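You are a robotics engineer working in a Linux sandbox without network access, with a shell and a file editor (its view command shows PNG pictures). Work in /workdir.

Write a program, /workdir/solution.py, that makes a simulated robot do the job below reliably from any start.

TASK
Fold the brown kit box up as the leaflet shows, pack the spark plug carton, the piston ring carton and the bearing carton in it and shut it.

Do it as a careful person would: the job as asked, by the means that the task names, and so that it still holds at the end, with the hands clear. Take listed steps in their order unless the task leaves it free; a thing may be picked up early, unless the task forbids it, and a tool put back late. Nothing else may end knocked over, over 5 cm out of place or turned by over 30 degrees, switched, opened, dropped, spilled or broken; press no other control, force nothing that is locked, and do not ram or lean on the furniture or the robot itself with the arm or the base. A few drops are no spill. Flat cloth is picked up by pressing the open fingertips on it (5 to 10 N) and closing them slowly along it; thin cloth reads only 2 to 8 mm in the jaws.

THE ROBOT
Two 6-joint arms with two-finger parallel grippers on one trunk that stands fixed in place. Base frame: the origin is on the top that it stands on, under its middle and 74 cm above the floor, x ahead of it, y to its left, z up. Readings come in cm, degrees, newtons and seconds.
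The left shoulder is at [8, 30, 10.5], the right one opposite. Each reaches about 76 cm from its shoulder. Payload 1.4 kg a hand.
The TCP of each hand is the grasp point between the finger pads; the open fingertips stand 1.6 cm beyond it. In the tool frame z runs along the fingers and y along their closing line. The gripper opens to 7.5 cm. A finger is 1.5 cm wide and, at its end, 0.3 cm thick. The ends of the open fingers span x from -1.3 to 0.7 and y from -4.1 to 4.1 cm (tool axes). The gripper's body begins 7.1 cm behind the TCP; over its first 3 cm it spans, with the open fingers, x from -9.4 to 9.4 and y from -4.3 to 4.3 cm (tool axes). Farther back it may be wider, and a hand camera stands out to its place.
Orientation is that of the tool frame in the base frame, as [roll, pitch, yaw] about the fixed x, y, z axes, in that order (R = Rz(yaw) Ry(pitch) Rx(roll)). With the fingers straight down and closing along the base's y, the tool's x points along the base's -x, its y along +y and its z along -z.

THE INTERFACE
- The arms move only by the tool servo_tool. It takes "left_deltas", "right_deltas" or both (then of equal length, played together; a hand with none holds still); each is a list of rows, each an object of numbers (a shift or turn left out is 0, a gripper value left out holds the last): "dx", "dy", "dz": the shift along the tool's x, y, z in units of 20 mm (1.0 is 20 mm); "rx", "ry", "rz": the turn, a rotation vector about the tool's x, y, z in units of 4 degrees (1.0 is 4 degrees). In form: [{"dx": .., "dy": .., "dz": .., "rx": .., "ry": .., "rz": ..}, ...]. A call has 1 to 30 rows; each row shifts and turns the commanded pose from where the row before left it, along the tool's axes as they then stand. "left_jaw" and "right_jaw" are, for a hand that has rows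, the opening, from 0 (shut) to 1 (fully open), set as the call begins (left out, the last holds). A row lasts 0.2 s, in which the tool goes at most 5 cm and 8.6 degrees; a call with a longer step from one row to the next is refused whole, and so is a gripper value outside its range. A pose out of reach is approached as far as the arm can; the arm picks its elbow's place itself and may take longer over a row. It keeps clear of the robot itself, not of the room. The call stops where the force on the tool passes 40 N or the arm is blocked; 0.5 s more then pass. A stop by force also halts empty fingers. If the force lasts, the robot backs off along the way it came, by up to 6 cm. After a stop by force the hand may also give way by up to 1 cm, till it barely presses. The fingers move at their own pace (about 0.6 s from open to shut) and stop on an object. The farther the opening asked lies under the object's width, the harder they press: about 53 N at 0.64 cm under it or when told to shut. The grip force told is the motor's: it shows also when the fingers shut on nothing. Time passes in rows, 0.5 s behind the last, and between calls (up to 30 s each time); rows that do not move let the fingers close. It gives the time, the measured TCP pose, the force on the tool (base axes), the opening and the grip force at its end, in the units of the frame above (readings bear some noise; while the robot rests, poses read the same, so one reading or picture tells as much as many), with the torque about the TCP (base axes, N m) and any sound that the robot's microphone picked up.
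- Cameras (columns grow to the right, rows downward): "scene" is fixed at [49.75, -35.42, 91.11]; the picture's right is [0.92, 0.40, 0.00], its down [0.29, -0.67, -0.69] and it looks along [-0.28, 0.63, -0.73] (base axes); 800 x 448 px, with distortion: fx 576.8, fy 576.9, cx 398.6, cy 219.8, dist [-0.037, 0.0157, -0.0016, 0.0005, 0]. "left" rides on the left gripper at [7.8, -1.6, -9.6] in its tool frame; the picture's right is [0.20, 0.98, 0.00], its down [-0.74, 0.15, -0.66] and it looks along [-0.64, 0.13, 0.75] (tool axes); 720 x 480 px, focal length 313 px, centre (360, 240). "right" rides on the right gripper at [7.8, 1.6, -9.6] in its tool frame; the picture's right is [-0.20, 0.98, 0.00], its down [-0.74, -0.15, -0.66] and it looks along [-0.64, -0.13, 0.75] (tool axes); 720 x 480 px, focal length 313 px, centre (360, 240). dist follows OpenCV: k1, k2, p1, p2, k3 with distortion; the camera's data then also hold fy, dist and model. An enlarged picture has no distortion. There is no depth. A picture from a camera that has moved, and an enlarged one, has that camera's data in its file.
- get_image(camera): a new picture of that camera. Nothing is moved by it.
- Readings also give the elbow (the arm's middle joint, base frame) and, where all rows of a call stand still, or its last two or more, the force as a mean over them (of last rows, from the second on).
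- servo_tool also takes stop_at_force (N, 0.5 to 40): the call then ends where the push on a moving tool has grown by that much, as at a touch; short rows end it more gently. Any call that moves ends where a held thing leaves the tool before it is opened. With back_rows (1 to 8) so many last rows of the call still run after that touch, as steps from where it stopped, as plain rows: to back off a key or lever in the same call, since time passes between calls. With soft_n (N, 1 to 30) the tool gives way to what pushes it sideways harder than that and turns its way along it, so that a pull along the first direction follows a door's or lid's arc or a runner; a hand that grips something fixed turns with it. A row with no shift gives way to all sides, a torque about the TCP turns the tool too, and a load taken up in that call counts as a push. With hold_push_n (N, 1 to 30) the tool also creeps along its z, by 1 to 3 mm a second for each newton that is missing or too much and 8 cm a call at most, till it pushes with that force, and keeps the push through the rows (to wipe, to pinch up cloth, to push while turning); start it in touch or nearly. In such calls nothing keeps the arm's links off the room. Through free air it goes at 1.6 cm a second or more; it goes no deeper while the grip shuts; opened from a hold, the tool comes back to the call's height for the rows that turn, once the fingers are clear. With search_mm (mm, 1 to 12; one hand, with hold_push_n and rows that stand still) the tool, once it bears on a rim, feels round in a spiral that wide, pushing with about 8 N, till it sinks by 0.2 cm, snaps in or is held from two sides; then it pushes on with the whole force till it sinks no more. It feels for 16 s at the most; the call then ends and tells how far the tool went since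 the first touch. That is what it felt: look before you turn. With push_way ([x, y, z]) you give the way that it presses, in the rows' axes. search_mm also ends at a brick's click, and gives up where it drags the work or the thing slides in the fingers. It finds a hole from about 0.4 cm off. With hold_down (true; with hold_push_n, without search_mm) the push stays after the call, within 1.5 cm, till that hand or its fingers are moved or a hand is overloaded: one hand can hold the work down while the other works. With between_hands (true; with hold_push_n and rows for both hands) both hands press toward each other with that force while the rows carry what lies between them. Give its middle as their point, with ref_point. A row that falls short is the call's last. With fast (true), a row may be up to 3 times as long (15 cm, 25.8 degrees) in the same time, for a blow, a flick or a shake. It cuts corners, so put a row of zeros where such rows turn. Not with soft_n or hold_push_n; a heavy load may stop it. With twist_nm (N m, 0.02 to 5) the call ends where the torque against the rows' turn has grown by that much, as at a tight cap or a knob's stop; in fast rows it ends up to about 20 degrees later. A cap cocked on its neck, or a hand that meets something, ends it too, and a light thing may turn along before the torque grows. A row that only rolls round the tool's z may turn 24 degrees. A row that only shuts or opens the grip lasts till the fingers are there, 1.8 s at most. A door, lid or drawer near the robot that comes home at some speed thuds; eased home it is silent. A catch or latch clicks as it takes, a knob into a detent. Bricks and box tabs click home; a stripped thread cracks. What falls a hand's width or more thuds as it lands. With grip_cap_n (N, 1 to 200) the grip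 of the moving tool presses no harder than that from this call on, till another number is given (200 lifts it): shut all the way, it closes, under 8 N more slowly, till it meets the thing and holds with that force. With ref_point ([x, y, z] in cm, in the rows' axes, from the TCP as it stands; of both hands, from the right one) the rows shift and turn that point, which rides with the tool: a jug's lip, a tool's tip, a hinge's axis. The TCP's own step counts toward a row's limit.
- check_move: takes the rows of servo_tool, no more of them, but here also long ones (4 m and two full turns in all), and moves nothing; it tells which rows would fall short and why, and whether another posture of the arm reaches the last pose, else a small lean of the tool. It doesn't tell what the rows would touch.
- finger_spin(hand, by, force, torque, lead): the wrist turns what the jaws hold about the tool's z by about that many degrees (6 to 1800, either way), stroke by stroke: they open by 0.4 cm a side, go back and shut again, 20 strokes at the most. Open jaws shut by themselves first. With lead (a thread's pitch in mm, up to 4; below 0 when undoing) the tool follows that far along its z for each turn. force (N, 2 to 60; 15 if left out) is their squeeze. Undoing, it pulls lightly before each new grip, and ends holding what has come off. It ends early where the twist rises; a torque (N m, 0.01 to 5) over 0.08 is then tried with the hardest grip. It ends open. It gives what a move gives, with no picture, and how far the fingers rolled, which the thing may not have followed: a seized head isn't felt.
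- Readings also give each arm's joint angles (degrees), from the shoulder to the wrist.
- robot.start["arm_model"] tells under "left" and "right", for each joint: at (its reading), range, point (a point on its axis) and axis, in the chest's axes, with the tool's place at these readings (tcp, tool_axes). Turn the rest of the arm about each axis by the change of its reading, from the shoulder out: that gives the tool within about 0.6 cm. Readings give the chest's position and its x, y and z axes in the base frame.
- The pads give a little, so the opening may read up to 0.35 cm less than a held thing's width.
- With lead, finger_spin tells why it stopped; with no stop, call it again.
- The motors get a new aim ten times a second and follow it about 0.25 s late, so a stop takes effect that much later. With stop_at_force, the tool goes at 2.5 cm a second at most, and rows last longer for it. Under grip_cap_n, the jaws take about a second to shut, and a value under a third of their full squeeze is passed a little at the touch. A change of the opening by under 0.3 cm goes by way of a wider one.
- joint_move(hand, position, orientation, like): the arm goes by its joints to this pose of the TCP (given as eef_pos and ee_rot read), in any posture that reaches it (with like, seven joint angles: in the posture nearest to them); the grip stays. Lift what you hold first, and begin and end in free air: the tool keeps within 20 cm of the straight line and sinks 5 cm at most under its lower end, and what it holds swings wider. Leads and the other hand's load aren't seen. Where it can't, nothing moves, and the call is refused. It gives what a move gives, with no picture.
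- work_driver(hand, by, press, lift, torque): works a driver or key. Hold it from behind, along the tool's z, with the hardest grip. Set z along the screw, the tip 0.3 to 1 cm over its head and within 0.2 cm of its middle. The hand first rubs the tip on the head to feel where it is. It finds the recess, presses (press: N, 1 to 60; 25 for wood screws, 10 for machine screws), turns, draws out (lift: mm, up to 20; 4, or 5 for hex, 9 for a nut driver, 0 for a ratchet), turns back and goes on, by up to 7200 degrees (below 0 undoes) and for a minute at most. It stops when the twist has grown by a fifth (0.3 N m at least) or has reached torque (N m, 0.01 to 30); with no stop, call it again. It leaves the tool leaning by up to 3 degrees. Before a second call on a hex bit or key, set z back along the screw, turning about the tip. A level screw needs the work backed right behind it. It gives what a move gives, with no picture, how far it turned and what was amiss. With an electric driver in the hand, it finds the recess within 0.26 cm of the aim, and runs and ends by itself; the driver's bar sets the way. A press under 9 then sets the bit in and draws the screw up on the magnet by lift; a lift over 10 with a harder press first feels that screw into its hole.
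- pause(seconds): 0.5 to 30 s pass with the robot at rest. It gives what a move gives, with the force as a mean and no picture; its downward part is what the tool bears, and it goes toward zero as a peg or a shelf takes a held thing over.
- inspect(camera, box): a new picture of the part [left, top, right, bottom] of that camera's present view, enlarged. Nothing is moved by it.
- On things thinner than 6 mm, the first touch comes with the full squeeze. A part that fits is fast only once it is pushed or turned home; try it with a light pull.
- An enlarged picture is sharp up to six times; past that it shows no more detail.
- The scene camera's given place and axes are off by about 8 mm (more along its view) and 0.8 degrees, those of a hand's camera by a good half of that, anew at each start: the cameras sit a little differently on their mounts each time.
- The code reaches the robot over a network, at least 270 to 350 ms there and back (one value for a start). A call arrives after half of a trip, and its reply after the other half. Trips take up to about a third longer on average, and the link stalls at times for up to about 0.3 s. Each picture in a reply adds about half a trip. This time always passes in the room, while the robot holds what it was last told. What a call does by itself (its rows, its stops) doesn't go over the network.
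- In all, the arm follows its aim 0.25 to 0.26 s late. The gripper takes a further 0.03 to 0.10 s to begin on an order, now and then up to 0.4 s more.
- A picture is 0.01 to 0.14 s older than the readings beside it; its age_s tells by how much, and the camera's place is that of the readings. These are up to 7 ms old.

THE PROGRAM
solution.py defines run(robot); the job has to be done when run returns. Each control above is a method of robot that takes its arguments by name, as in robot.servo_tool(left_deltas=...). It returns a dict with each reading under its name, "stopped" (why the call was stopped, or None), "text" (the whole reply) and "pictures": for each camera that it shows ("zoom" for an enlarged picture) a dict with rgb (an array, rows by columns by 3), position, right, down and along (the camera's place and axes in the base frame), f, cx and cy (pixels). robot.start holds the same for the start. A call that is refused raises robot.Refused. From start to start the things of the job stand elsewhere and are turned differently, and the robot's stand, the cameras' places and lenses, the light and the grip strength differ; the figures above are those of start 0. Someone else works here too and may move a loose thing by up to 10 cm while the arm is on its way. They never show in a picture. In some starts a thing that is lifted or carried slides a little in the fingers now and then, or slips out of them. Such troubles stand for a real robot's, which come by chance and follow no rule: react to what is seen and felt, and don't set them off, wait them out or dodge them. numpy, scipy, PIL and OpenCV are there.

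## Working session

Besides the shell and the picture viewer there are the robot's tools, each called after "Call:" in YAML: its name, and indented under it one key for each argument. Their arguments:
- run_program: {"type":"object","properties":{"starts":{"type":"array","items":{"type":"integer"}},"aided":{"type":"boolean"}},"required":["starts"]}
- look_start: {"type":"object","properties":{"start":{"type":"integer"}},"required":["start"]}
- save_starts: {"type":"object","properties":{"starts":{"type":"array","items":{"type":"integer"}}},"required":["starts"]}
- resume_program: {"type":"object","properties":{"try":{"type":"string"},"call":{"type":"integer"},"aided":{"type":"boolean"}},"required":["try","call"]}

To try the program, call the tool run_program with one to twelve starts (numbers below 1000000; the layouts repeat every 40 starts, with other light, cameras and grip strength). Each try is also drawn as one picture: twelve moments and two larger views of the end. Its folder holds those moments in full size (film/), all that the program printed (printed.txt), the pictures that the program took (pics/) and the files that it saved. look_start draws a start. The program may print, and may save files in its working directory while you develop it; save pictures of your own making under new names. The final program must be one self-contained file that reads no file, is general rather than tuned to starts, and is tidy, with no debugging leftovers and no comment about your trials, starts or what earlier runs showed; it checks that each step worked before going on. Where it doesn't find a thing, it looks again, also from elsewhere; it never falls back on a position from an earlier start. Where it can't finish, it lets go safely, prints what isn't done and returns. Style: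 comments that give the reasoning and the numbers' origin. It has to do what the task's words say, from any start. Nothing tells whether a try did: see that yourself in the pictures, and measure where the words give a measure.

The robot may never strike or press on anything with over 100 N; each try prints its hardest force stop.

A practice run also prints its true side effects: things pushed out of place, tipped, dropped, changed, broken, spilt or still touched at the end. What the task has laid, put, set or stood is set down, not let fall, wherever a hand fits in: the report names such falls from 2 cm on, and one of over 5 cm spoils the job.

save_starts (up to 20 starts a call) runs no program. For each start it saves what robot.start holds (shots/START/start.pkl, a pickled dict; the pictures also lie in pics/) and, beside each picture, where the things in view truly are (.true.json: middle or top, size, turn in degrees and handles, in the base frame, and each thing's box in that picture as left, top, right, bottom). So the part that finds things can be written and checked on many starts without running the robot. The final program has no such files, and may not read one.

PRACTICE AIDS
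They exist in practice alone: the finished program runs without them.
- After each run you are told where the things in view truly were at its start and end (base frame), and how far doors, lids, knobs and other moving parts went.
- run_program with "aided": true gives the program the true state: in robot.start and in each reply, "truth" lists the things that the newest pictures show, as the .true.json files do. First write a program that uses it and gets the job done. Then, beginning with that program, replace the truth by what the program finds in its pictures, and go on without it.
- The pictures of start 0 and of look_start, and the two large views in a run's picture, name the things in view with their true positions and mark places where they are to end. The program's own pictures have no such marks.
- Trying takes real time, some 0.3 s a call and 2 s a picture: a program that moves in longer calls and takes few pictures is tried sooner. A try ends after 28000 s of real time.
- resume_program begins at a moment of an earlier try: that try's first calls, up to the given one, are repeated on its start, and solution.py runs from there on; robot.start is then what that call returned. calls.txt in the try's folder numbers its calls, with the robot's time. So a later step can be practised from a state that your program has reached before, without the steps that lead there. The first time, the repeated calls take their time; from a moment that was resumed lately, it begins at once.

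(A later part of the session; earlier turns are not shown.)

View /workdir/v/a.png

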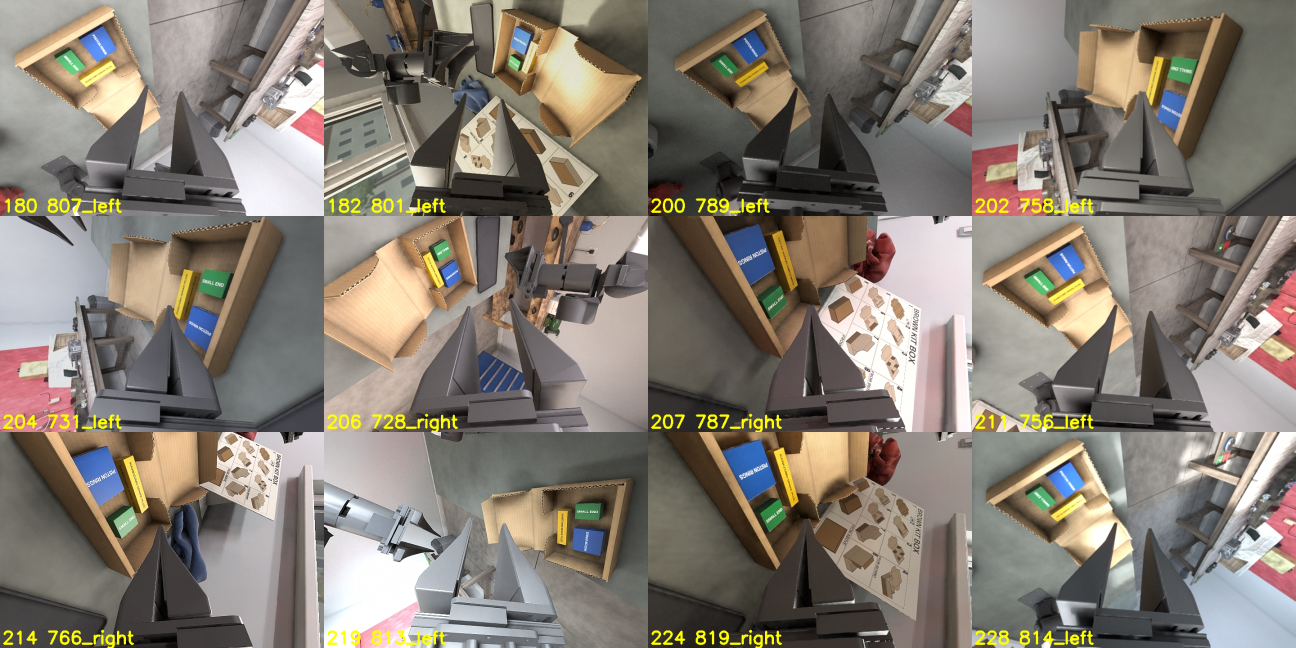

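View /workdir/runs/068_start200/film.png

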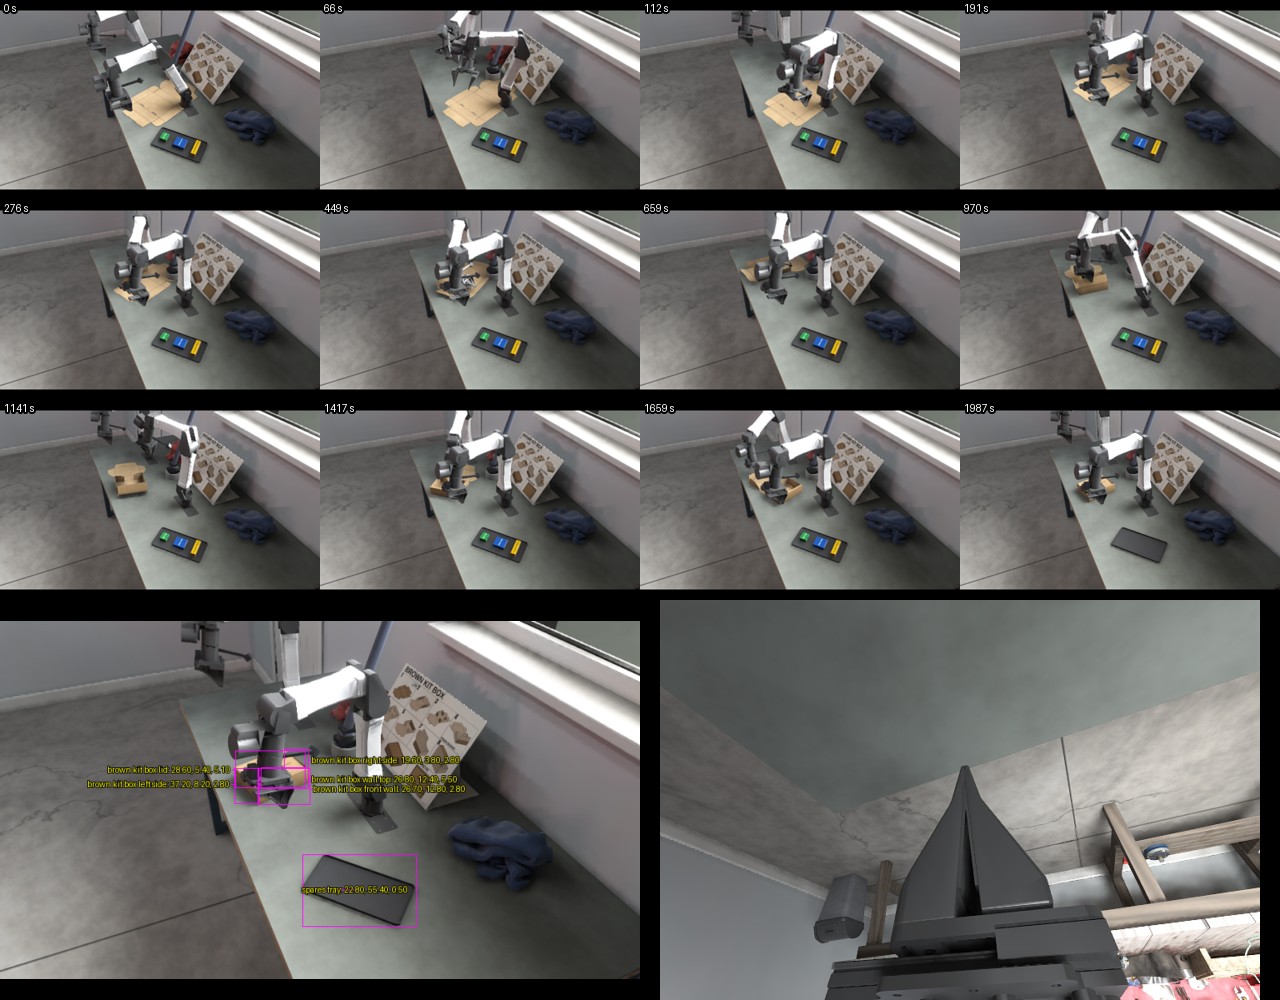

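Call:
run_program:
  starts: [231,234,235,236,237,238,239,343,426,507,630,753]

```text
start 231: the program ran to its end; ended at 299 s after 115 calls; force stops 0; side effects: kit tray was pushed out of place; picture: runs/069_start231/film.png
truly, at the start (base frame, cm): brown kit box middle [22.4, -48.8, 0.2], turned 144.0 degrees; spark plug carton middle [16.1, 5.1, 1.5], turned 16.0 degrees; brown kit box inside top [22.3, -48.9, 0.3], turned 144.0 degrees; piston ring carton middle [18.3, -2.4, 1.3], turned 16.0 degrees; bearing carton middle [20.6, -10.5, 1.4], turned 16.0 degrees; brown kit box inner wall middle [31.5, -36.2, 0.2], turned to 0.0 degrees (shut 90.0, open 0.0); brown kit box wall top middle [29.8, -38.6, 0.2], turned to -0.0 degrees (shut 90.0, open 0.0); brown kit box front wall middle [28.1, -41.0, 0.2], turned to -0.0 degrees (shut 90.0, open 0.0); brown kit box left front ear middle [37.6, -48.0, 0.2], turned to -0.0 degrees (shut 90.0, open 0.0); brown kit box right front ear middle [18.5, -34.2, 0.2], turned to -0.0 degrees (shut 90.0, open 0.0); brown kit box left side middle [32.0, -55.7, 0.2], turned to -0.0 degrees (shut 90.0, open 0.0); brown kit box right side middle [12.9, -41.9, 0.2], turned to -0.0 degrees (shut 90.0, open 0.0); spares tray middle [18.4, -2.8, 0.5], turned 16.0 degrees; brown kit box back wall middle [16.8, -56.6, 0.2], turned to -0.0 degrees (shut 90.0, open 0.0); brown kit box left back ear middle [26.4, -63.4, 0.2], turned to 0.0 degrees (shut 90.0, open 0.0); brown kit box right back ear middle [7.3, -49.6, 0.2], turned to 0.0 degrees (shut 90.0, open 0.0)
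truly, at the end (base frame, cm): brown kit box middle [22.4, -48.8, 0.2], turned 144.0 degrees; spark plug carton middle [35.3, 12.8, 1.5], turned 158.0 degrees; brown kit box inside top [22.3, -48.9, 0.3], turned 144.0 degrees; piston ring carton middle [36.0, 18.5, 1.3], turned 104.0 degrees; bearing carton middle [41.6, 15.8, 1.4], turned 85.0 degrees; brown kit box inner wall middle [31.5, -36.2, 0.2], turned to 0.0 degrees (shut 90.0, open 0.0); brown kit box wall top middle [29.8, -38.6, 0.2], turned to -0.0 degrees (shut 90.0, open 0.0); brown kit box front wall middle [28.1, -41.0, 0.2], turned to -0.0 degrees (shut 90.0, open 0.0); brown kit box left front ear middle [37.6, -48.0, 0.2], turned to -0.0 degrees (shut 90.0, open 0.0); brown kit box right front ear middle [18.5, -34.2, 0.2], turned to -0.0 degrees (shut 90.0, open 0.0); spares tray middle [33.7, 16.3, 0.5], turned 85.0 degrees; brown kit box left side middle [32.0, -55.7, 0.2], turned to -0.0 degrees (shut 90.0, open 0.0); brown kit box right side middle [12.9, -41.9, 0.2], turned to -0.0 degrees (shut 90.0, open 0.0); brown kit box back wall middle [16.8, -56.6, 0.2], turned to -0.0 degrees (shut 90.0, open 0.0); brown kit box left back ear middle [26.4, -63.4, 0.2], turned to 0.0 degrees (shut 90.0, open 0.0); brown kit box right back ear middle [7.3, -49.6, 0.2], turned to 0.0 degrees (shut 90.0, open 0.0)
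truly, parts that move: brown kit box inner wall turns from 90 (shut) to 0 (open) degrees: 0 at the start, 0 to 0 on the way, 0 at the end; brown kit box wall top turns from 90 (shut) to 0 (open) degrees: -0 at the start, -0 to -0 on the way, -0 at the end; brown kit box front wall turns from 90 (shut) to 0 (open) degrees: -0 at the start, -0 to -0 on the way, -0 at the end; brown kit box left front ear turns from 90 (shut) to 0 (open) degrees: -0 at the start, -0 to -0 on the way, -0 at the end; brown kit box right front ear turns from 90 (shut) to 0 (open) degrees: -0 at the start, -0 to -0 on the way, -0 at the end; brown kit box left side turns from 90 (shut) to 0 (open) degrees: -0 at the start, -0 to -0 on the way, -0 at the end; brown kit box right side turns from 90 (shut) to 0 (open) degrees: -0 at the start, -0 to -0 on the way, -0 at the end; brown kit box back wall turns from 90 (shut) to 0 (open) degrees: -0 at the start, -0 to -0 on the way, -0 at the end
Stopped: the tray does not go where it should. Not done: find the things and make room; raise the sides; fold the ears in; roll the front wall over and lock it; fold the lid's wings and flap; pack the spark plug carton; pack the piston ring carton; pack the bearing carton; shut the lid; put the tray back.

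start 234: the program ran to its end; ended at 1807 s after 697 calls; force stops 0; side effects: none; picture: runs/069_start234/film.png
truly, at the start (base frame, cm): brown kit box middle [26.7, -27.2, 0.2], turned -156.0 degrees; spark plug carton middle [38.3, 22.3, 1.5], turned -91.0 degrees; brown kit box inside top [26.8, -27.4, 0.3], turned -156.0 degrees; piston ring carton middle [30.5, 22.5, 1.3], turned -91.0 degrees; bearing carton middle [22.1, 22.7, 1.4], turned -91.0 degrees; brown kit box left back ear middle [41.4, -31.1, 0.2], turned to 0.0 degrees (shut 90.0, open 0.0); brown kit box left side middle [37.5, -22.4, 0.2], turned to -0.0 degrees (shut 90.0, open 0.0); brown kit box back wall middle [30.6, -36.0, 0.2], turned to -0.0 degrees (shut 90.0, open 0.0); spares tray middle [30.1, 22.5, 0.5], turned -91.0 degrees; brown kit box left lid wing middle [44.2, -40.2, 0.2], turned to 0.0 degrees (shut 90.0, open 0.0); brown kit box lid middle [34.3, -44.2, 0.2], turned to 0.0 degrees (shut 90.0, open 0.0); brown kit box left front ear middle [33.6, -13.7, 0.2], turned to -0.0 degrees (shut 90.0, open 0.0); brown kit box front wall middle [22.8, -18.5, 0.2], turned to -0.0 degrees (shut 90.0, open 0.0); brown kit box lid flap middle [37.8, -52.1, 0.2], turned to 0.0 degrees (shut 90.0, open 0.0); brown kit box wall top middle [21.6, -15.7, 0.2], turned to -0.0 degrees (shut 90.0, open 0.0); brown kit box right back ear middle [19.8, -40.7, 0.2], turned to 0.0 degrees (shut 90.0, open 0.0)
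truly, at the end (base frame, cm): brown kit box middle [29.8, 2.3, 0.2], turned -166.0 degrees; spares tray middle [29.7, 22.7, 0.5], turned -93.0 degrees; brown kit box wall top middle [28.2, 8.7, 5.5], turned to 87.1 degrees (shut 90.0, open 0.0); brown kit box front wall middle [28.1, 9.0, 2.8], turned to 89.5 degrees (shut 90.0, open 0.0); brown kit box inner wall middle [28.3, 8.3, 2.9], turned to 92.1 degrees (shut 90.0, open 0.0); brown kit box left side middle [38.6, 4.6, 2.8], turned to 91.4 degrees (shut 90.0, open 0.0); brown kit box back wall middle [31.6, -4.5, 2.8], turned to 87.8 degrees (shut 90.0, open 0.0); brown kit box lid middle [30.0, 1.6, 5.1], turned to 95.1 degrees (shut 90.0, open 0.0)
truly, parts that move: brown kit box left back ear turns from 90 (shut) to 0 (open) degrees: 0 at the start, -45.1 to 166.7 on the way, 90.8 at the end; brown kit box left side turns from 90 (shut) to 0 (open) degrees: -0 at the start, -0 to 152.6 on the way, 91.4 at the end; brown kit box back wall turns from 90 (shut) to 0 (open) degrees: -0 at the start, -2.2 to 90.5 on the way, 87.8 at the end; brown kit box left lid wing turns from 90 (shut) to 0 (open) degrees: 0 at the start, 0 to 158.3 on the way, 92.9 at the end; brown kit box lid turns from 90 (shut) to 0 (open) degrees: 0 at the start, -1.5 to 95.1 on the way, 95.1 at the end; brown kit box left front ear turns from 90 (shut) to 0 (open) degrees: -0 at the start, -44.8 to 163 on the way, 89.6 at the end; brown kit box front wall turns from 90 (shut) to 0 (open) degrees: -0 at the start, -0.2 to 90.6 on the way, 89.5 at the end; brown kit box lid flap turns from 90 (shut) to 0 (open) degrees: 0 at the start, 0 to 119.3 on the way, 84.7 at the end

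start 235: the program ran to its end; ended at 2081 s after 810 calls; force stops 2, the hardest at 40 N; side effects: none; picture: runs/069_start235/film.png
truly, at the start (base frame, cm): brown kit box middle [16.2, 47.4, 0.2], turned 176.0 degrees; spark plug carton middle [24.4, 12.8, 1.5], turned 20.0 degrees; brown kit box inside top [16.1, 47.2, 0.3], turned 176.0 degrees; piston ring carton middle [27.2, 5.5, 1.3], turned 20.0 degrees; bearing carton middle [30.1, -2.4, 1.4], turned 20.0 degrees; brown kit box left lid wing middle [25.4, 27.7, 0.2], turned to 0.0 degrees (shut 90.0, open 0.0); brown kit box left back ear middle [27.2, 37.0, 0.2], turned to 0.0 degrees (shut 90.0, open 0.0); brown kit box left side middle [27.9, 46.4, 0.2], turned to -0.0 degrees (shut 90.0, open 0.0); box folding leaflet middle [59.0, 46.6, 13.3], turned -96.0 degrees; brown kit box lid middle [14.7, 28.8, 0.2], turned to 0.0 degrees (shut 90.0, open 0.0); brown kit box back wall middle [15.4, 37.8, 0.2], turned to -0.0 degrees (shut 90.0, open 0.0); brown kit box lid flap middle [14.1, 20.2, 0.2], turned to 0.0 degrees (shut 90.0, open 0.0); spares tray middle [27.3, 5.1, 0.5], turned 20.0 degrees; brown kit box left front ear middle [28.7, 55.9, 0.2], turned to -0.0 degrees (shut 90.0, open 0.0); blue work shorts middle [56.6, -0.1, 3.4], its own corners (two of the hem, then the upper outer ends) [[61.2, -1.1, 0.1], [60.3, 11.8, 0.1], [49.9, 11.7, 0.5], [47.3, -3.1, 0.2]], the middle of its top edge [54.6, 7.5, 0.1], 18% lying open; brown kit box right lid wing middle [4.1, 29.3, 0.2], turned to 0.0 degrees (shut 90.0, open 0.0)
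truly, at the end (base frame, cm): brown kit box inside top [36.4, 31.9, 0.3], turned -27.0 degrees; brown kit box lid middle [36.6, 32.4, 5.2], turned to 94.5 degrees (shut 90.0, open 0.0); brown kit box left lid wing middle [28.8, 36.1, 3.2], turned to 91.7 degrees (shut 90.0, open 0.0); brown kit box wall top middle [33.3, 25.9, 5.4], turned to 93.3 degrees (shut 90.0, open 0.0); brown kit box left side middle [28.2, 35.9, 2.8], turned to 91.4 degrees (shut 90.0, open 0.0); brown kit box back wall middle [39.5, 38.0, 2.8], turned to 87.8 degrees (shut 90.0, open 0.0); brown kit box lid flap middle [33.7, 26.6, 2.7], turned to 85.2 degrees (shut 90.0, open 0.0); brown kit box inner wall middle [33.5, 26.2, 2.8], turned to 85.9 degrees (shut 90.0, open 0.0); brown kit box front wall middle [33.1, 25.6, 2.8], turned to 89.5 degrees (shut 90.0, open 0.0); brown kit box right side middle [44.4, 27.6, 2.8], turned to 90.7 degrees (shut 90.0, open 0.0); box folding leaflet middle [59.0, 46.6, 13.3], turned -96.0 degrees; spares tray middle [26.9, 5.4, 0.5], turned 21.0 degrees; blue work shorts middle [56.6, -0.1, 3.4], its own corners (two of the hem, then the upper outer ends) [[61.2, -1.1, 0.1], [60.3, 11.8, 0.1], [49.9, 11.7, 0.5], [47.3, -3.1, 0.2]], the middle of its top edge [54.6, 7.5, 0.1], 18% lying open
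truly, parts that move: brown kit box left lid wing turns from 90 (shut) to 0 (open) degrees: 0 at the start, 0 to 156.1 on the way, 91.7 at the end; brown kit box left back ear turns from 90 (shut) to 0 (open) degrees: 0 at the start, -39.5 to 160.2 on the way, 89.9 at the end; brown kit box left side turns from 90 (shut) to 0 (open) degrees: -0 at the start, -0.1 to 151.2 on the way, 91.4 at the end; brown kit box lid turns from 90 (shut) to 0 (open) degrees: 0 at the start, -1.5 to 94.6 on the way, 94.5 at the end; brown kit box back wall turns from 90 (shut) to 0 (open) degrees: -0 at the start, -1.3 to 90.5 on the way, 87.8 at the end; brown kit box lid flap turns from 90 (shut) to 0 (open) degrees: 0 at the start, 0 to 115.4 on the way, 85.2 at the end; brown kit box left front ear turns from 90 (shut) to 0 (open) degrees: -0 at the start, -39.1 to 156.2 on the way, 89.6 at the end; brown kit box right lid wing turns from 90 (shut) to 0 (open) degrees: 0 at the start, 0 to 157.7 on the way, 92.3 at the end
Backing off: stopped in row 13 (left hand): the force on the tool passed its limit at 40 N (the readings are from after the stop); the commanded pose is now the measured one
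Backing off: stopped in row 11 (left hand): the force on the tool passed its limit at 40 N (the readings are from after the stop); the commanded pose is now the measured one

start 236: the program ran to its end; ended at 698 s after 279 calls; force stops 0; side effects: kit tray was pushed out of place; picture: runs/069_start236/film.png
truly, at the start (base frame, cm): brown kit box middle [22.0, -19.8, 0.2], turned 95.0 degrees; spark plug carton middle [26.0, 17.0, 1.5], turned 6.0 degrees; brown kit box inside top [21.8, -19.9, 0.3], turned 95.0 degrees; piston ring carton middle [26.9, 9.2, 1.3], turned 6.0 degrees; bearing carton middle [27.8, 0.9, 1.4], turned 6.0 degrees; brown kit box left front ear middle [32.5, -30.8, 0.2], turned to -0.0 degrees (shut 90.0, open 0.0); brown kit box inner wall middle [37.5, -18.5, 0.2], turned to -0.0 degrees (shut 90.0, open 0.0); brown kit box wall top middle [34.5, -18.8, 0.2], turned to -0.0 degrees (shut 90.0, open 0.0); brown kit box front wall middle [31.6, -19.0, 0.2], turned to -0.0 degrees (shut 90.0, open 0.0); brown kit box left side middle [23.0, -31.6, 0.2], turned to -0.0 degrees (shut 90.0, open 0.0); spares tray middle [26.9, 8.8, 0.5], turned 6.0 degrees; brown kit box right front ear middle [30.5, -7.3, 0.2], turned to -0.0 degrees (shut 90.0, open 0.0); brown kit box left back ear middle [13.6, -32.4, 0.2], turned to 0.0 degrees (shut 90.0, open 0.0); brown kit box right side middle [21.0, -8.1, 0.2], turned to -0.0 degrees (shut 90.0, open 0.0); brown kit box back wall middle [12.5, -20.7, 0.2], turned to -0.0 degrees (shut 90.0, open 0.0); brown kit box right back ear middle [11.5, -8.9, 0.2], turned to 0.0 degrees (shut 90.0, open 0.0)
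truly, at the end (base frame, cm): brown kit box middle [23.3, -5.9, 0.2], turned 62.0 degrees; spark plug carton middle [21.0, 31.0, 1.5], turned 89.0 degrees; brown kit box inside top [23.2, -5.8, 0.3], turned 62.0 degrees; piston ring carton middle [28.8, 30.9, 1.3], turned 89.0 degrees; spares tray middle [29.2, 31.0, 0.5], turned 89.0 degrees; brown kit box left front ear middle [26.8, -19.2, 2.8], turned to -15.9 degrees (shut 90.0, open 0.0); brown kit box inner wall middle [36.8, -13.1, 1.3], turned to 23.8 degrees (shut 90.0, open 0.0); brown kit box wall top middle [34.4, -11.8, 0.2], turned to 0.1 degrees (shut 90.0, open 0.0); brown kit box left side middle [18.9, -14.0, 2.8], turned to 87.1 degrees (shut 90.0, open 0.0); brown kit box front wall middle [31.8, -10.4, 0.2], turned to 0.4 degrees (shut 90.0, open 0.0); brown kit box right back ear middle [20.4, 8.9, 1.1], turned to -0.5 degrees (shut 90.0, open 0.0); brown kit box right side middle [28.8, 4.4, 1.1], turned to 21.7 degrees (shut 90.0, open 0.0); brown kit box right lid wing middle [11.7, 12.5, 0.2], turned to 0.4 degrees (shut 90.0, open 0.0); brown kit box left back ear middle [10.3, -10.3, 2.8], turned to -16.6 degrees (shut 90.0, open 0.0); brown kit box right front ear middle [37.2, -0.1, 1.2], turned to 0.8 degrees (shut 90.0, open 0.0); brown kit box back wall middle [14.9, -1.3, 0.2], turned to -0.0 degrees (shut 90.0, open 0.0)
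truly, parts that move: brown kit box left front ear turns from 90 (shut) to 0 (open) degrees: -0 at the start, -44.2 to 0.2 on the way, -15.9 at the end; brown kit box inner wall turns from 90 (shut) to 0 (open) degrees: -0 at the start, -0.1 to 55.2 on the way, 23.8 at the end; brown kit box wall top turns from 90 (shut) to 0 (open) degrees: -0 at the start, -0 to 9.1 on the way, 0.1 at the end; brown kit box front wall turns from 90 (shut) to 0 (open) degrees: -0 at the start, -0.2 to 1 on the way, 0.4 at the end; brown kit box left side turns from 90 (shut) to 0 (open) degrees: -0 at the start, -0 to 152.5 on the way, 87.1 at the end; brown kit box right front ear turns from 90 (shut) to 0 (open) degrees: -0 at the start, -0 to 1.3 on the way, 0.8 at the end; brown kit box left back ear turns from 90 (shut) to 0 (open) degrees: 0 at the start, -44.6 to 0.1 on the way, -16.6 at the end; brown kit box right side turns from 90 (shut) to 0 (open) degrees: -0 at the start, -0 to 51.4 on the way, 21.7 at the end
Stopped: the right side does not stay up. Not done: raise the sides; fold the ears in; roll the front wall over and lock it; fold the lid's wings and flap; pack the spark plug carton; pack the piston ring carton; pack the bearing carton; shut the lid; put the tray back.

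start 237: the program ran to its end; ended at 1915 s after 741 calls; force stops 1, the hardest at 40 N; side effects: none; picture: runs/069_start237/film.png
truly, at the start (base frame, cm): brown kit box middle [25.2, -26.0, 0.2], turned 163.0 degrees; spark plug carton middle [32.5, 16.4, 1.5], turned -78.0 degrees; brown kit box inside top [25.2, -26.2, 0.3], turned 163.0 degrees; piston ring carton middle [24.8, 14.8, 1.3], turned -78.0 degrees; bearing carton middle [16.6, 13.0, 1.4], turned -78.0 degrees; brown kit box left side middle [36.5, -29.4, 0.2], turned to -0.0 degrees (shut 90.0, open 0.0); brown kit box left front ear middle [39.3, -20.3, 0.2], turned to -0.0 degrees (shut 90.0, open 0.0); brown kit box left back ear middle [33.7, -38.5, 0.2], turned to 0.0 degrees (shut 90.0, open 0.0); brown kit box front wall middle [28.0, -16.8, 0.2], turned to -0.0 degrees (shut 90.0, open 0.0); brown kit box back wall middle [22.4, -35.2, 0.2], turned to -0.0 degrees (shut 90.0, open 0.0); brown kit box wall top middle [28.9, -14.0, 0.2], turned to -0.0 degrees (shut 90.0, open 0.0); brown kit box left lid wing middle [29.9, -47.2, 0.2], turned to 0.0 degrees (shut 90.0, open 0.0); brown kit box inner wall middle [29.7, -11.2, 0.2], turned to 0.0 degrees (shut 90.0, open 0.0); spares tray middle [24.4, 14.7, 0.5], turned -78.0 degrees; brown kit box lid middle [19.8, -43.8, 0.2], turned to 0.0 degrees (shut 90.0, open 0.0); brown kit box right side middle [13.9, -22.6, 0.2], turned to -0.0 degrees (shut 90.0, open 0.0)
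truly, at the end (base frame, cm): brown kit box back wall middle [31.2, -12.2, 2.8], turned to 87.9 degrees (shut 90.0, open 0.0); spares tray middle [24.7, 14.2, 0.5], turned -78.0 degrees; brown kit box lid middle [29.3, -6.2, 5.1], turned to 94.9 degrees (shut 90.0, open 0.0); brown kit box right side middle [20.4, -8.3, 2.8], turned to 91.3 degrees (shut 90.0, open 0.0); brown kit box left lid wing middle [37.4, -3.4, 3.2], turned to 93.1 degrees (shut 90.0, open 0.0); brown kit box left side middle [37.8, -2.8, 2.8], turned to 91.3 degrees (shut 90.0, open 0.0); brown kit box wall top middle [27.1, 0.8, 5.4], turned to 91.9 degrees (shut 90.0, open 0.0); brown kit box front wall middle [27.0, 1.1, 2.8], turned to 89.5 degrees (shut 90.0, open 0.0); brown kit box lid flap middle [27.4, 0.0, 2.6], turned to 84.7 degrees (shut 90.0, open 0.0)
truly, parts that move: brown kit box left side turns from 90 (shut) to 0 (open) degrees: -0 at the start, -0 to 154.2 on the way, 91.3 at the end; brown kit box left front ear turns from 90 (shut) to 0 (open) degrees: -0 at the start, -50.7 to 162.6 on the way, 89.6 at the end; brown kit box left back ear turns from 90 (shut) to 0 (open) degrees: 0 at the start, -51 to 166.5 on the way, 91.2 at the end; brown kit box front wall turns from 90 (shut) to 0 (open) degrees: -0 at the start, -0.3 to 90.6 on the way, 89.5 at the end; brown kit box back wall turns from 90 (shut) to 0 (open) degrees: -0 at the start, -1.1 to 90.6 on the way, 87.9 at the end; brown kit box wall top turns from 90 (shut) to 0 (open) degrees: -0 at the start, -0 to 108.6 on the way, 91.9 at the end; brown kit box left lid wing turns from 90 (shut) to 0 (open) degrees: 0 at the start, 0 to 158.8 on the way, 93.1 at the end; brown kit box inner wall turns from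 90 (shut) to 0 (open) degrees: 0 at the start, 0 to 110 on the way, 87.5 at the end
Backing off: stopped in row 11 (right hand): the force on the tool passed its limit at 40 N (the readings are from after the stop); the commanded pose is now the measured one

start 238: the program ran to its end; ended at 1938 s after 749 calls; force stops 0; side effects: none; picture: runs/069_start238/film.png
truly, at the start (base frame, cm): brown kit box middle [17.8, -5.7, 0.2], turned 104.0 degrees; brown kit box inside top [17.7, -5.7, 0.3], turned 104.0 degrees; piston ring carton middle [25.7, 24.9, 1.3], turned 167.0 degrees; bearing carton middle [27.6, 33.1, 1.4], turned 167.0 degrees; spares tray middle [25.8, 25.3, 0.5], turned 167.0 degrees; brown kit box left front ear middle [29.9, -14.8, 0.2], turned to -0.0 degrees (shut 90.0, open 0.0); brown kit box left side middle [20.6, -17.1, 0.2], turned to -0.0 degrees (shut 90.0, open 0.0); brown kit box right front ear middle [24.2, 8.1, 0.2], turned to -0.0 degrees (shut 90.0, open 0.0); brown kit box inner wall middle [32.9, -2.0, 0.2], turned to -0.0 degrees (shut 90.0, open 0.0); brown kit box wall top middle [30.0, -2.7, 0.2], turned to -0.0 degrees (shut 90.0, open 0.0); brown kit box front wall middle [27.1, -3.4, 0.2], turned to -0.0 degrees (shut 90.0, open 0.0); brown kit box left back ear middle [11.4, -19.4, 0.2], turned to 0.0 degrees (shut 90.0, open 0.0); brown kit box right side middle [15.0, 5.8, 0.2], turned to -0.0 degrees (shut 90.0, open 0.0); brown kit box back wall middle [8.5, -7.9, 0.2], turned to -0.0 degrees (shut 90.0, open 0.0); brown kit box left lid wing middle [2.0, -20.6, 0.2], turned to 0.0 degrees (shut 90.0, open 0.0); brown kit box right back ear middle [5.8, 3.5, 0.2], turned to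 0.0 degrees (shut 90.0, open 0.0)
truly, at the end (base frame, cm): spares tray middle [25.4, 25.4, 0.5], turned 165.0 degrees; brown kit box back wall middle [32.8, -9.9, 2.8], turned to 87.8 degrees (shut 90.0, open 0.0); brown kit box wall top middle [29.3, 3.3, 5.5], turned to 88.0 degrees (shut 90.0, open 0.0); brown kit box lid middle [31.2, -3.8, 5.1], turned to 95.0 degrees (shut 90.0, open 0.0); brown kit box front wall middle [29.2, 3.6, 2.8], turned to 89.5 degrees (shut 90.0, open 0.0); brown kit box right side middle [22.2, -5.5, 2.8], turned to 91.3 degrees (shut 90.0, open 0.0); brown kit box lid flap middle [29.5, 2.4, 2.6], turned to 84.8 degrees (shut 90.0, open 0.0); brown kit box left side middle [39.8, -0.8, 2.8], turned to 91.4 degrees (shut 90.0, open 0.0)
truly, parts that move: brown kit box left front ear turns from 90 (shut) to 0 (open) degrees: -0 at the start, -43.4 to 166.4 on the way, 89.6 at the end; brown kit box left side turns from 90 (shut) to 0 (open) degrees: -0 at the start, -0 to 152.2 on the way, 91.4 at the end; brown kit box right front ear turns from 90 (shut) to 0 (open) degrees: -0 at the start, -50.3 to 160 on the way, 89.6 at the end; brown kit box inner wall turns from 90 (shut) to 0 (open) degrees: -0 at the start, -0 to 109.9 on the way, 91.2 at the end; brown kit box wall top turns from 90 (shut) to 0 (open) degrees: -0 at the start, -0.6 to 98.7 on the way, 88 at the end; brown kit box front wall turns from 90 (shut) to 0 (open) degrees: -0 at the start, -0.2 to 90.7 on the way, 89.5 at the end; brown kit box left back ear turns from 90 (shut) to 0 (open) degrees: 0 at the start, -43.7 to 162 on the way, 90.4 at the end; brown kit box right side turns from 90 (shut) to 0 (open) degrees: -0 at the start, -0 to 154.1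 on the way, 91.3 at the end

start 239: the program ran to its end; ended at 1951 s after 736 calls; force stops 0; side effects: none; picture: runs/069_start239/film.png
truly, at the start (base frame, cm): brown kit box middle [20.8, -5.2, 0.2], turned 125.0 degrees; spark plug carton middle [31.8, 21.1, 1.5], turned -165.0 degrees; brown kit box inside top [20.6, -5.3, 0.3], turned 125.0 degrees; piston ring carton middle [29.8, 28.6, 1.3], turned -165.0 degrees; bearing carton middle [27.7, 36.7, 1.4], turned -165.0 degrees; spares tray middle [29.7, 29.0, 0.5], turned -165.0 degrees; brown kit box left side middle [27.6, -14.9, 0.2], turned to -0.0 degrees (shut 90.0, open 0.0); brown kit box left front ear middle [35.3, -9.4, 0.2], turned to -0.0 degrees (shut 90.0, open 0.0); brown kit box left back ear middle [19.8, -20.3, 0.2], turned to 0.0 degrees (shut 90.0, open 0.0); brown kit box right front ear middle [21.8, 9.9, 0.2], turned to -0.0 degrees (shut 90.0, open 0.0); brown kit box inner wall middle [33.5, 3.7, 0.2], turned to 0.0 degrees (shut 90.0, open 0.0); brown kit box left lid wing middle [11.4, -24.8, 0.2], turned to 0.0 degrees (shut 90.0, open 0.0); brown kit box wall top middle [31.1, 2.0, 0.2], turned to -0.0 degrees (shut 90.0, open 0.0); brown kit box front wall middle [28.6, 0.3, 0.2], turned to -0.0 degrees (shut 90.0, open 0.0); brown kit box back wall middle [12.9, -10.7, 0.2], turned to -0.0 degrees (shut 90.0, open 0.0); brown kit box right side middle [14.0, 4.5, 0.2], turned to -0.0 degrees (shut 90.0, open 0.0)
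truly, at the end (base frame, cm): spares tray middle [29.3, 29.4, 0.5], turned -162.0 degrees; brown kit box wall top middle [25.6, 6.3, 5.5], turned to 87.5 degrees (shut 90.0, open 0.0); brown kit box front wall middle [25.5, 6.6, 2.8], turned to 89.5 degrees (shut 90.0, open 0.0); brown kit box lid middle [27.6, -0.7, 5.2], turned to 94.5 degrees (shut 90.0, open 0.0); brown kit box right side middle [18.6, -2.5, 2.8], turned to 91.3 degrees (shut 90.0, open 0.0)
truly, parts that move: brown kit box left side turns from 90 (shut) to 0 (open) degrees: -0 at the start, -0 to 152.2 on the way, 89.7 at the end; brown kit box left front ear turns from 90 (shut) to 0 (open) degrees: -0 at the start, -43.2 to 159.2 on the way, 89.6 at the end; brown kit box left back ear turns from 90 (shut) to 0 (open) degrees: 0 at the start, -43.6 to 159.2 on the way, 89.5 at the end; brown kit box right front ear turns from 90 (shut) to 0 (open) degrees: -0 at the start, -38.7 to 158.4 on the way, 89.6 at the end; brown kit box inner wall turns from 90 (shut) to 0 (open) degrees: 0 at the start, -0.4 to 104.5 on the way, 91.8 at the end; brown kit box left lid wing turns from 90 (shut) to 0 (open) degrees: 0 at the start, 0 to 159 on the way, 93.3 at the end; brown kit box wall top turns from 90 (shut) to 0 (open) degrees: -0 at the start, -0.4 to 96.9 on the way, 87.5 at the end; brown kit box front wall turns from 90 (shut) to 0 (open) degrees: -0 at the start, -0.2 to 90.6 on the way, 89.5 at the end

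start 343: the program ran to its end; ended at 2096 s after 808 calls; force stops 4, the hardest at 40 N; side effects: none; picture: runs/069_start343/film.png
truly, at the start (base frame, cm): brown kit box middle [20.1, -14.6, 0.2], turned 93.0 degrees; spark plug carton middle [28.6, 13.4, 1.5], turned -84.0 degrees; brown kit box inside top [19.9, -14.6, 0.3], turned 93.0 degrees; piston ring carton middle [20.8, 12.6, 1.3], turned -84.0 degrees; bearing carton middle [12.5, 11.7, 1.4], turned -84.0 degrees; brown kit box left front ear middle [30.3, -25.8, 0.2], turned to -0.0 degrees (shut 90.0, open 0.0); brown kit box inner wall middle [35.6, -13.7, 0.2], turned to -0.0 degrees (shut 90.0, open 0.0); brown kit box wall top middle [32.7, -13.8, 0.2], turned to -0.0 degrees (shut 90.0, open 0.0); brown kit box front wall middle [29.7, -14.0, 0.2], turned to -0.0 degrees (shut 90.0, open 0.0); brown kit box left side middle [20.8, -26.4, 0.2], turned to -0.0 degrees (shut 90.0, open 0.0); spares tray middle [20.4, 12.5, 0.5], turned -84.0 degrees; brown kit box left back ear middle [11.3, -26.9, 0.2], turned to 0.0 degrees (shut 90.0, open 0.0); brown kit box right front ear middle [28.9, -2.2, 0.2], turned to -0.0 degrees (shut 90.0, open 0.0); brown kit box back wall middle [10.6, -15.1, 0.2], turned to -0.0 degrees (shut 90.0, open 0.0); brown kit box left lid wing middle [1.8, -26.3, 0.2], turned to 0.0 degrees (shut 90.0, open 0.0); brown kit box lid middle [1.5, -15.6, 0.2], turned to -0.0 degrees (shut 90.0, open 0.0)
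truly, at the end (base frame, cm): brown kit box back wall middle [33.6, -12.7, 2.8], turned to 87.9 degrees (shut 90.0, open 0.0); brown kit box lid middle [31.9, -6.6, 5.2], turned to 94.7 degrees (shut 90.0, open 0.0); spares tray middle [20.5, 12.2, 0.5], turned -84.0 degrees; brown kit box right side middle [22.9, -8.6, 2.8], turned to 91.3 degrees (shut 90.0, open 0.0); brown kit box left side middle [40.4, -3.4, 2.8], turned to 91.4 degrees (shut 90.0, open 0.0); brown kit box wall top middle [29.8, 0.4, 5.5], turned to 86.9 degrees (shut 90.0, open 0.0); brown kit box front wall middle [29.7, 0.7, 2.8], turned to 89.5 degrees (shut 90.0, open 0.0)
truly, parts that move: brown kit box left front ear turns from 90 (shut) to 0 (open) degrees: -0 at the start, -43.4 to 164.6 on the way, 89.6 at the end; brown kit box inner wall turns from 90 (shut) to 0 (open) degrees: -0 at the start, -0.2 to 110.7 on the way, 92.3 at the end; brown kit box wall top turns from 90 (shut) to 0 (open) degrees: -0 at the start, -1.8 to 96.9 on the way, 86.9 at the end; brown kit box front wall turns from 90 (shut) to 0 (open) degrees: -0 at the start, -0.2 to 90.7 on the way, 89.5 at the end; brown kit box left side turns from 90 (shut) to 0 (open) degrees: -0 at the start, -0 to 152.2 on the way, 91.4 at the end; brown kit box left back ear turns from 90 (shut) to 0 (open) degrees: 0 at the start, -43.8 to 166.1 on the way, 91.3 at the end; brown kit box right front ear turns from 90 (shut) to 0 (open) degrees: -0 at the start, -49.6 to 157.9 on the way, 89.6 at the end; brown kit box back wall turns from 90 (shut) to 0 (open) degrees: -0 at the start, -0.9 to 90.6 on the way, 87.9 at the end
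Backing off: stopped in row 11 (left hand): the force on the tool passed its limit at 40 N (the readings are from after the stop); the commanded pose is now the measured one
Backing off: stopped in row 5 (left hand): the force on the tool passed its limit at 40 N (the readings are from after the stop); the commanded pose is now the measured one
Backing off: stopped in row 3 (left hand): the force on the tool passed its limit at 40 N (the readings are from after the stop); the commanded pose is now the measured one
Backing off: stopped in row 3 (left hand): the force on the tool passed its limit at 40 N (the readings are from after the stop); the commanded pose is now the measured one

start 426: the program ran to its end; ended at 1911 s after 749 calls; force stops 0; side effects: none; picture: runs/069_start426/film.png
truly, at the start (base frame, cm): brown kit box middle [20.5, -11.5, 0.2], turned 155.0 degrees; spark plug carton middle [23.9, 14.8, 1.5], turned 180.0 degrees; brown kit box inside top [20.4, -11.7, 0.3], turned 155.0 degrees; piston ring carton middle [24.0, 22.6, 1.3], turned 180.0 degrees; bearing carton middle [24.1, 31.0, 1.4], turned 180.0 degrees; brown kit box left back ear middle [27.2, -25.1, 0.2], turned to 0.0 degrees (shut 90.0, open 0.0); brown kit box left side middle [31.2, -16.5, 0.2], turned to -0.0 degrees (shut 90.0, open 0.0); spares tray middle [24.0, 23.0, 0.5], turned 180.0 degrees; brown kit box left lid wing middle [22.2, -33.2, 0.2], turned to 0.0 degrees (shut 90.0, open 0.0); brown kit box left front ear middle [35.2, -7.9, 0.2], turned to -0.0 degrees (shut 90.0, open 0.0); brown kit box back wall middle [16.4, -20.2, 0.2], turned to -0.0 degrees (shut 90.0, open 0.0); brown kit box lid middle [12.6, -28.4, 0.2],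 turned to 0.0 degrees (shut 90.0, open 0.0); brown kit box inner wall middle [27.0, 2.5, 0.2], turned to 0.0 degrees (shut 90.0, open 0.0); brown kit box front wall middle [24.5, -2.8, 0.2], turned to -0.0 degrees (shut 90.0, open 0.0); brown kit box lid flap middle [9.0, -36.2, 0.2], turned to 0.0 degrees (shut 90.0, open 0.0); brown kit box wall top middle [25.8, -0.1, 0.2], turned to -0.0 degrees (shut 90.0, open 0.0)
truly, at the end (base frame, cm): spares tray middle [22.7, 23.7, 0.5], turned 176.0 degrees; brown kit box back wall middle [32.6, -11.0, 2.8], turned to 87.7 degrees (shut 90.0, open 0.0); brown kit box lid middle [31.0, -4.9, 5.3], turned to 93.8 degrees (shut 90.0, open 0.0); brown kit box right side middle [22.0, -6.5, 2.8], turned to 91.3 degrees (shut 90.0, open 0.0); brown kit box wall top middle [29.2, 2.1, 5.4], turned to 94.6 degrees (shut 90.0, open 0.0); brown kit box front wall middle [29.1, 2.5, 2.8], turned to 89.5 degrees (shut 90.0, open 0.0); brown kit box left lid wing middle [39.3, -2.5, 3.3], turned to 92.5 degrees (shut 90.0, open 0.0); brown kit box inner wall middle [29.3, 1.8, 2.8], turned to 84.6 degrees (shut 90.0, open 0.0); brown kit box left side middle [39.6, -1.9, 2.8], turned to 91.4 degrees (shut 90.0, open 0.0); brown kit box lid flap middle [29.4, 1.3, 2.9], turned to 86.0 degrees (shut 90.0, open 0.0)
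truly, parts that move: brown kit box left back ear turns from 90 (shut) to 0 (open) degrees: 0 at the start, -46.7 to 166.6 on the way, 90.8 at the end; brown kit box left side turns from 90 (shut) to 0 (open) degrees: -0 at the start, -0 to 153 on the way, 91.4 at the end; brown kit box left lid wing turns from 90 (shut) to 0 (open) degrees: 0 at the start, 0 to 158.2 on the way, 92.5 at the end; brown kit box left front ear turns from 90 (shut) to 0 (open) degrees: -0 at the start, -46.3 to 163.6 on the way, 89.6 at the end; brown kit box back wall turns from 90 (shut) to 0 (open) degrees: -0 at the start, -1.1 to 90.5 on the way, 87.7 at the end; brown kit box lid turns from 90 (shut) to 0 (open) degrees: 0 at the start, -1.6 to 93.8 on the way, 93.8 at the end; brown kit box inner wall turns from 90 (shut) to 0 (open) degrees: 0 at the start, -0.2 to 109 on the way, 84.6 at the end; brown kit box front wall turns from 90 (shut) to 0 (open) degrees: -0 at the start, -0.3 to 90.6 on the way, 89.5 at the end

start 507: the program ran to its end; ended at 2009 s after 765 calls; force stops 1, the hardest at 40 N; side effects: none; picture: runs/069_start507/film.png
truly, at the start (base frame, cm): brown kit box middle [22.0, -22.1, 0.2], turned 72.0 degrees; spark plug carton middle [29.2, 4.5, 1.5], turned -119.0 degrees; brown kit box inside top [21.8, -22.0, 0.3], turned 72.0 degrees; piston ring carton middle [22.4, 8.2, 1.3], turned -119.0 degrees; bearing carton middle [15.0, 12.2, 1.4], turned -119.0 degrees; brown kit box inner wall middle [36.7, -26.9, 0.2], turned to -0.0 degrees (shut 90.0, open 0.0); brown kit box wall top middle [33.9, -26.0, 0.2], turned to -0.0 degrees (shut 90.0, open 0.0); brown kit box front wall middle [31.1, -25.1, 0.2], turned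 to -0.0 degrees (shut 90.0, open 0.0); brown kit box left front ear middle [27.3, -36.2, 0.2], turned to -0.0 degrees (shut 90.0, open 0.0); brown kit box right front ear middle [34.7, -13.8, 0.2], turned to -0.0 degrees (shut 90.0, open 0.0); brown kit box left side middle [18.3, -33.3, 0.2], turned to -0.0 degrees (shut 90.0, open 0.0); brown kit box right side middle [25.7, -10.8, 0.2], turned to -0.0 degrees (shut 90.0, open 0.0); spares tray middle [22.0, 8.4, 0.5], turned -119.0 degrees; brown kit box back wall middle [12.9, -19.1, 0.2], turned to -0.0 degrees (shut 90.0, open 0.0); brown kit box left back ear middle [9.3, -30.3, 0.2], turned to 0.0 degrees (shut 90.0, open 0.0); brown kit box right back ear middle [16.7, -7.9, 0.2], turned to 0.0 degrees (shut 90.0, open 0.0)
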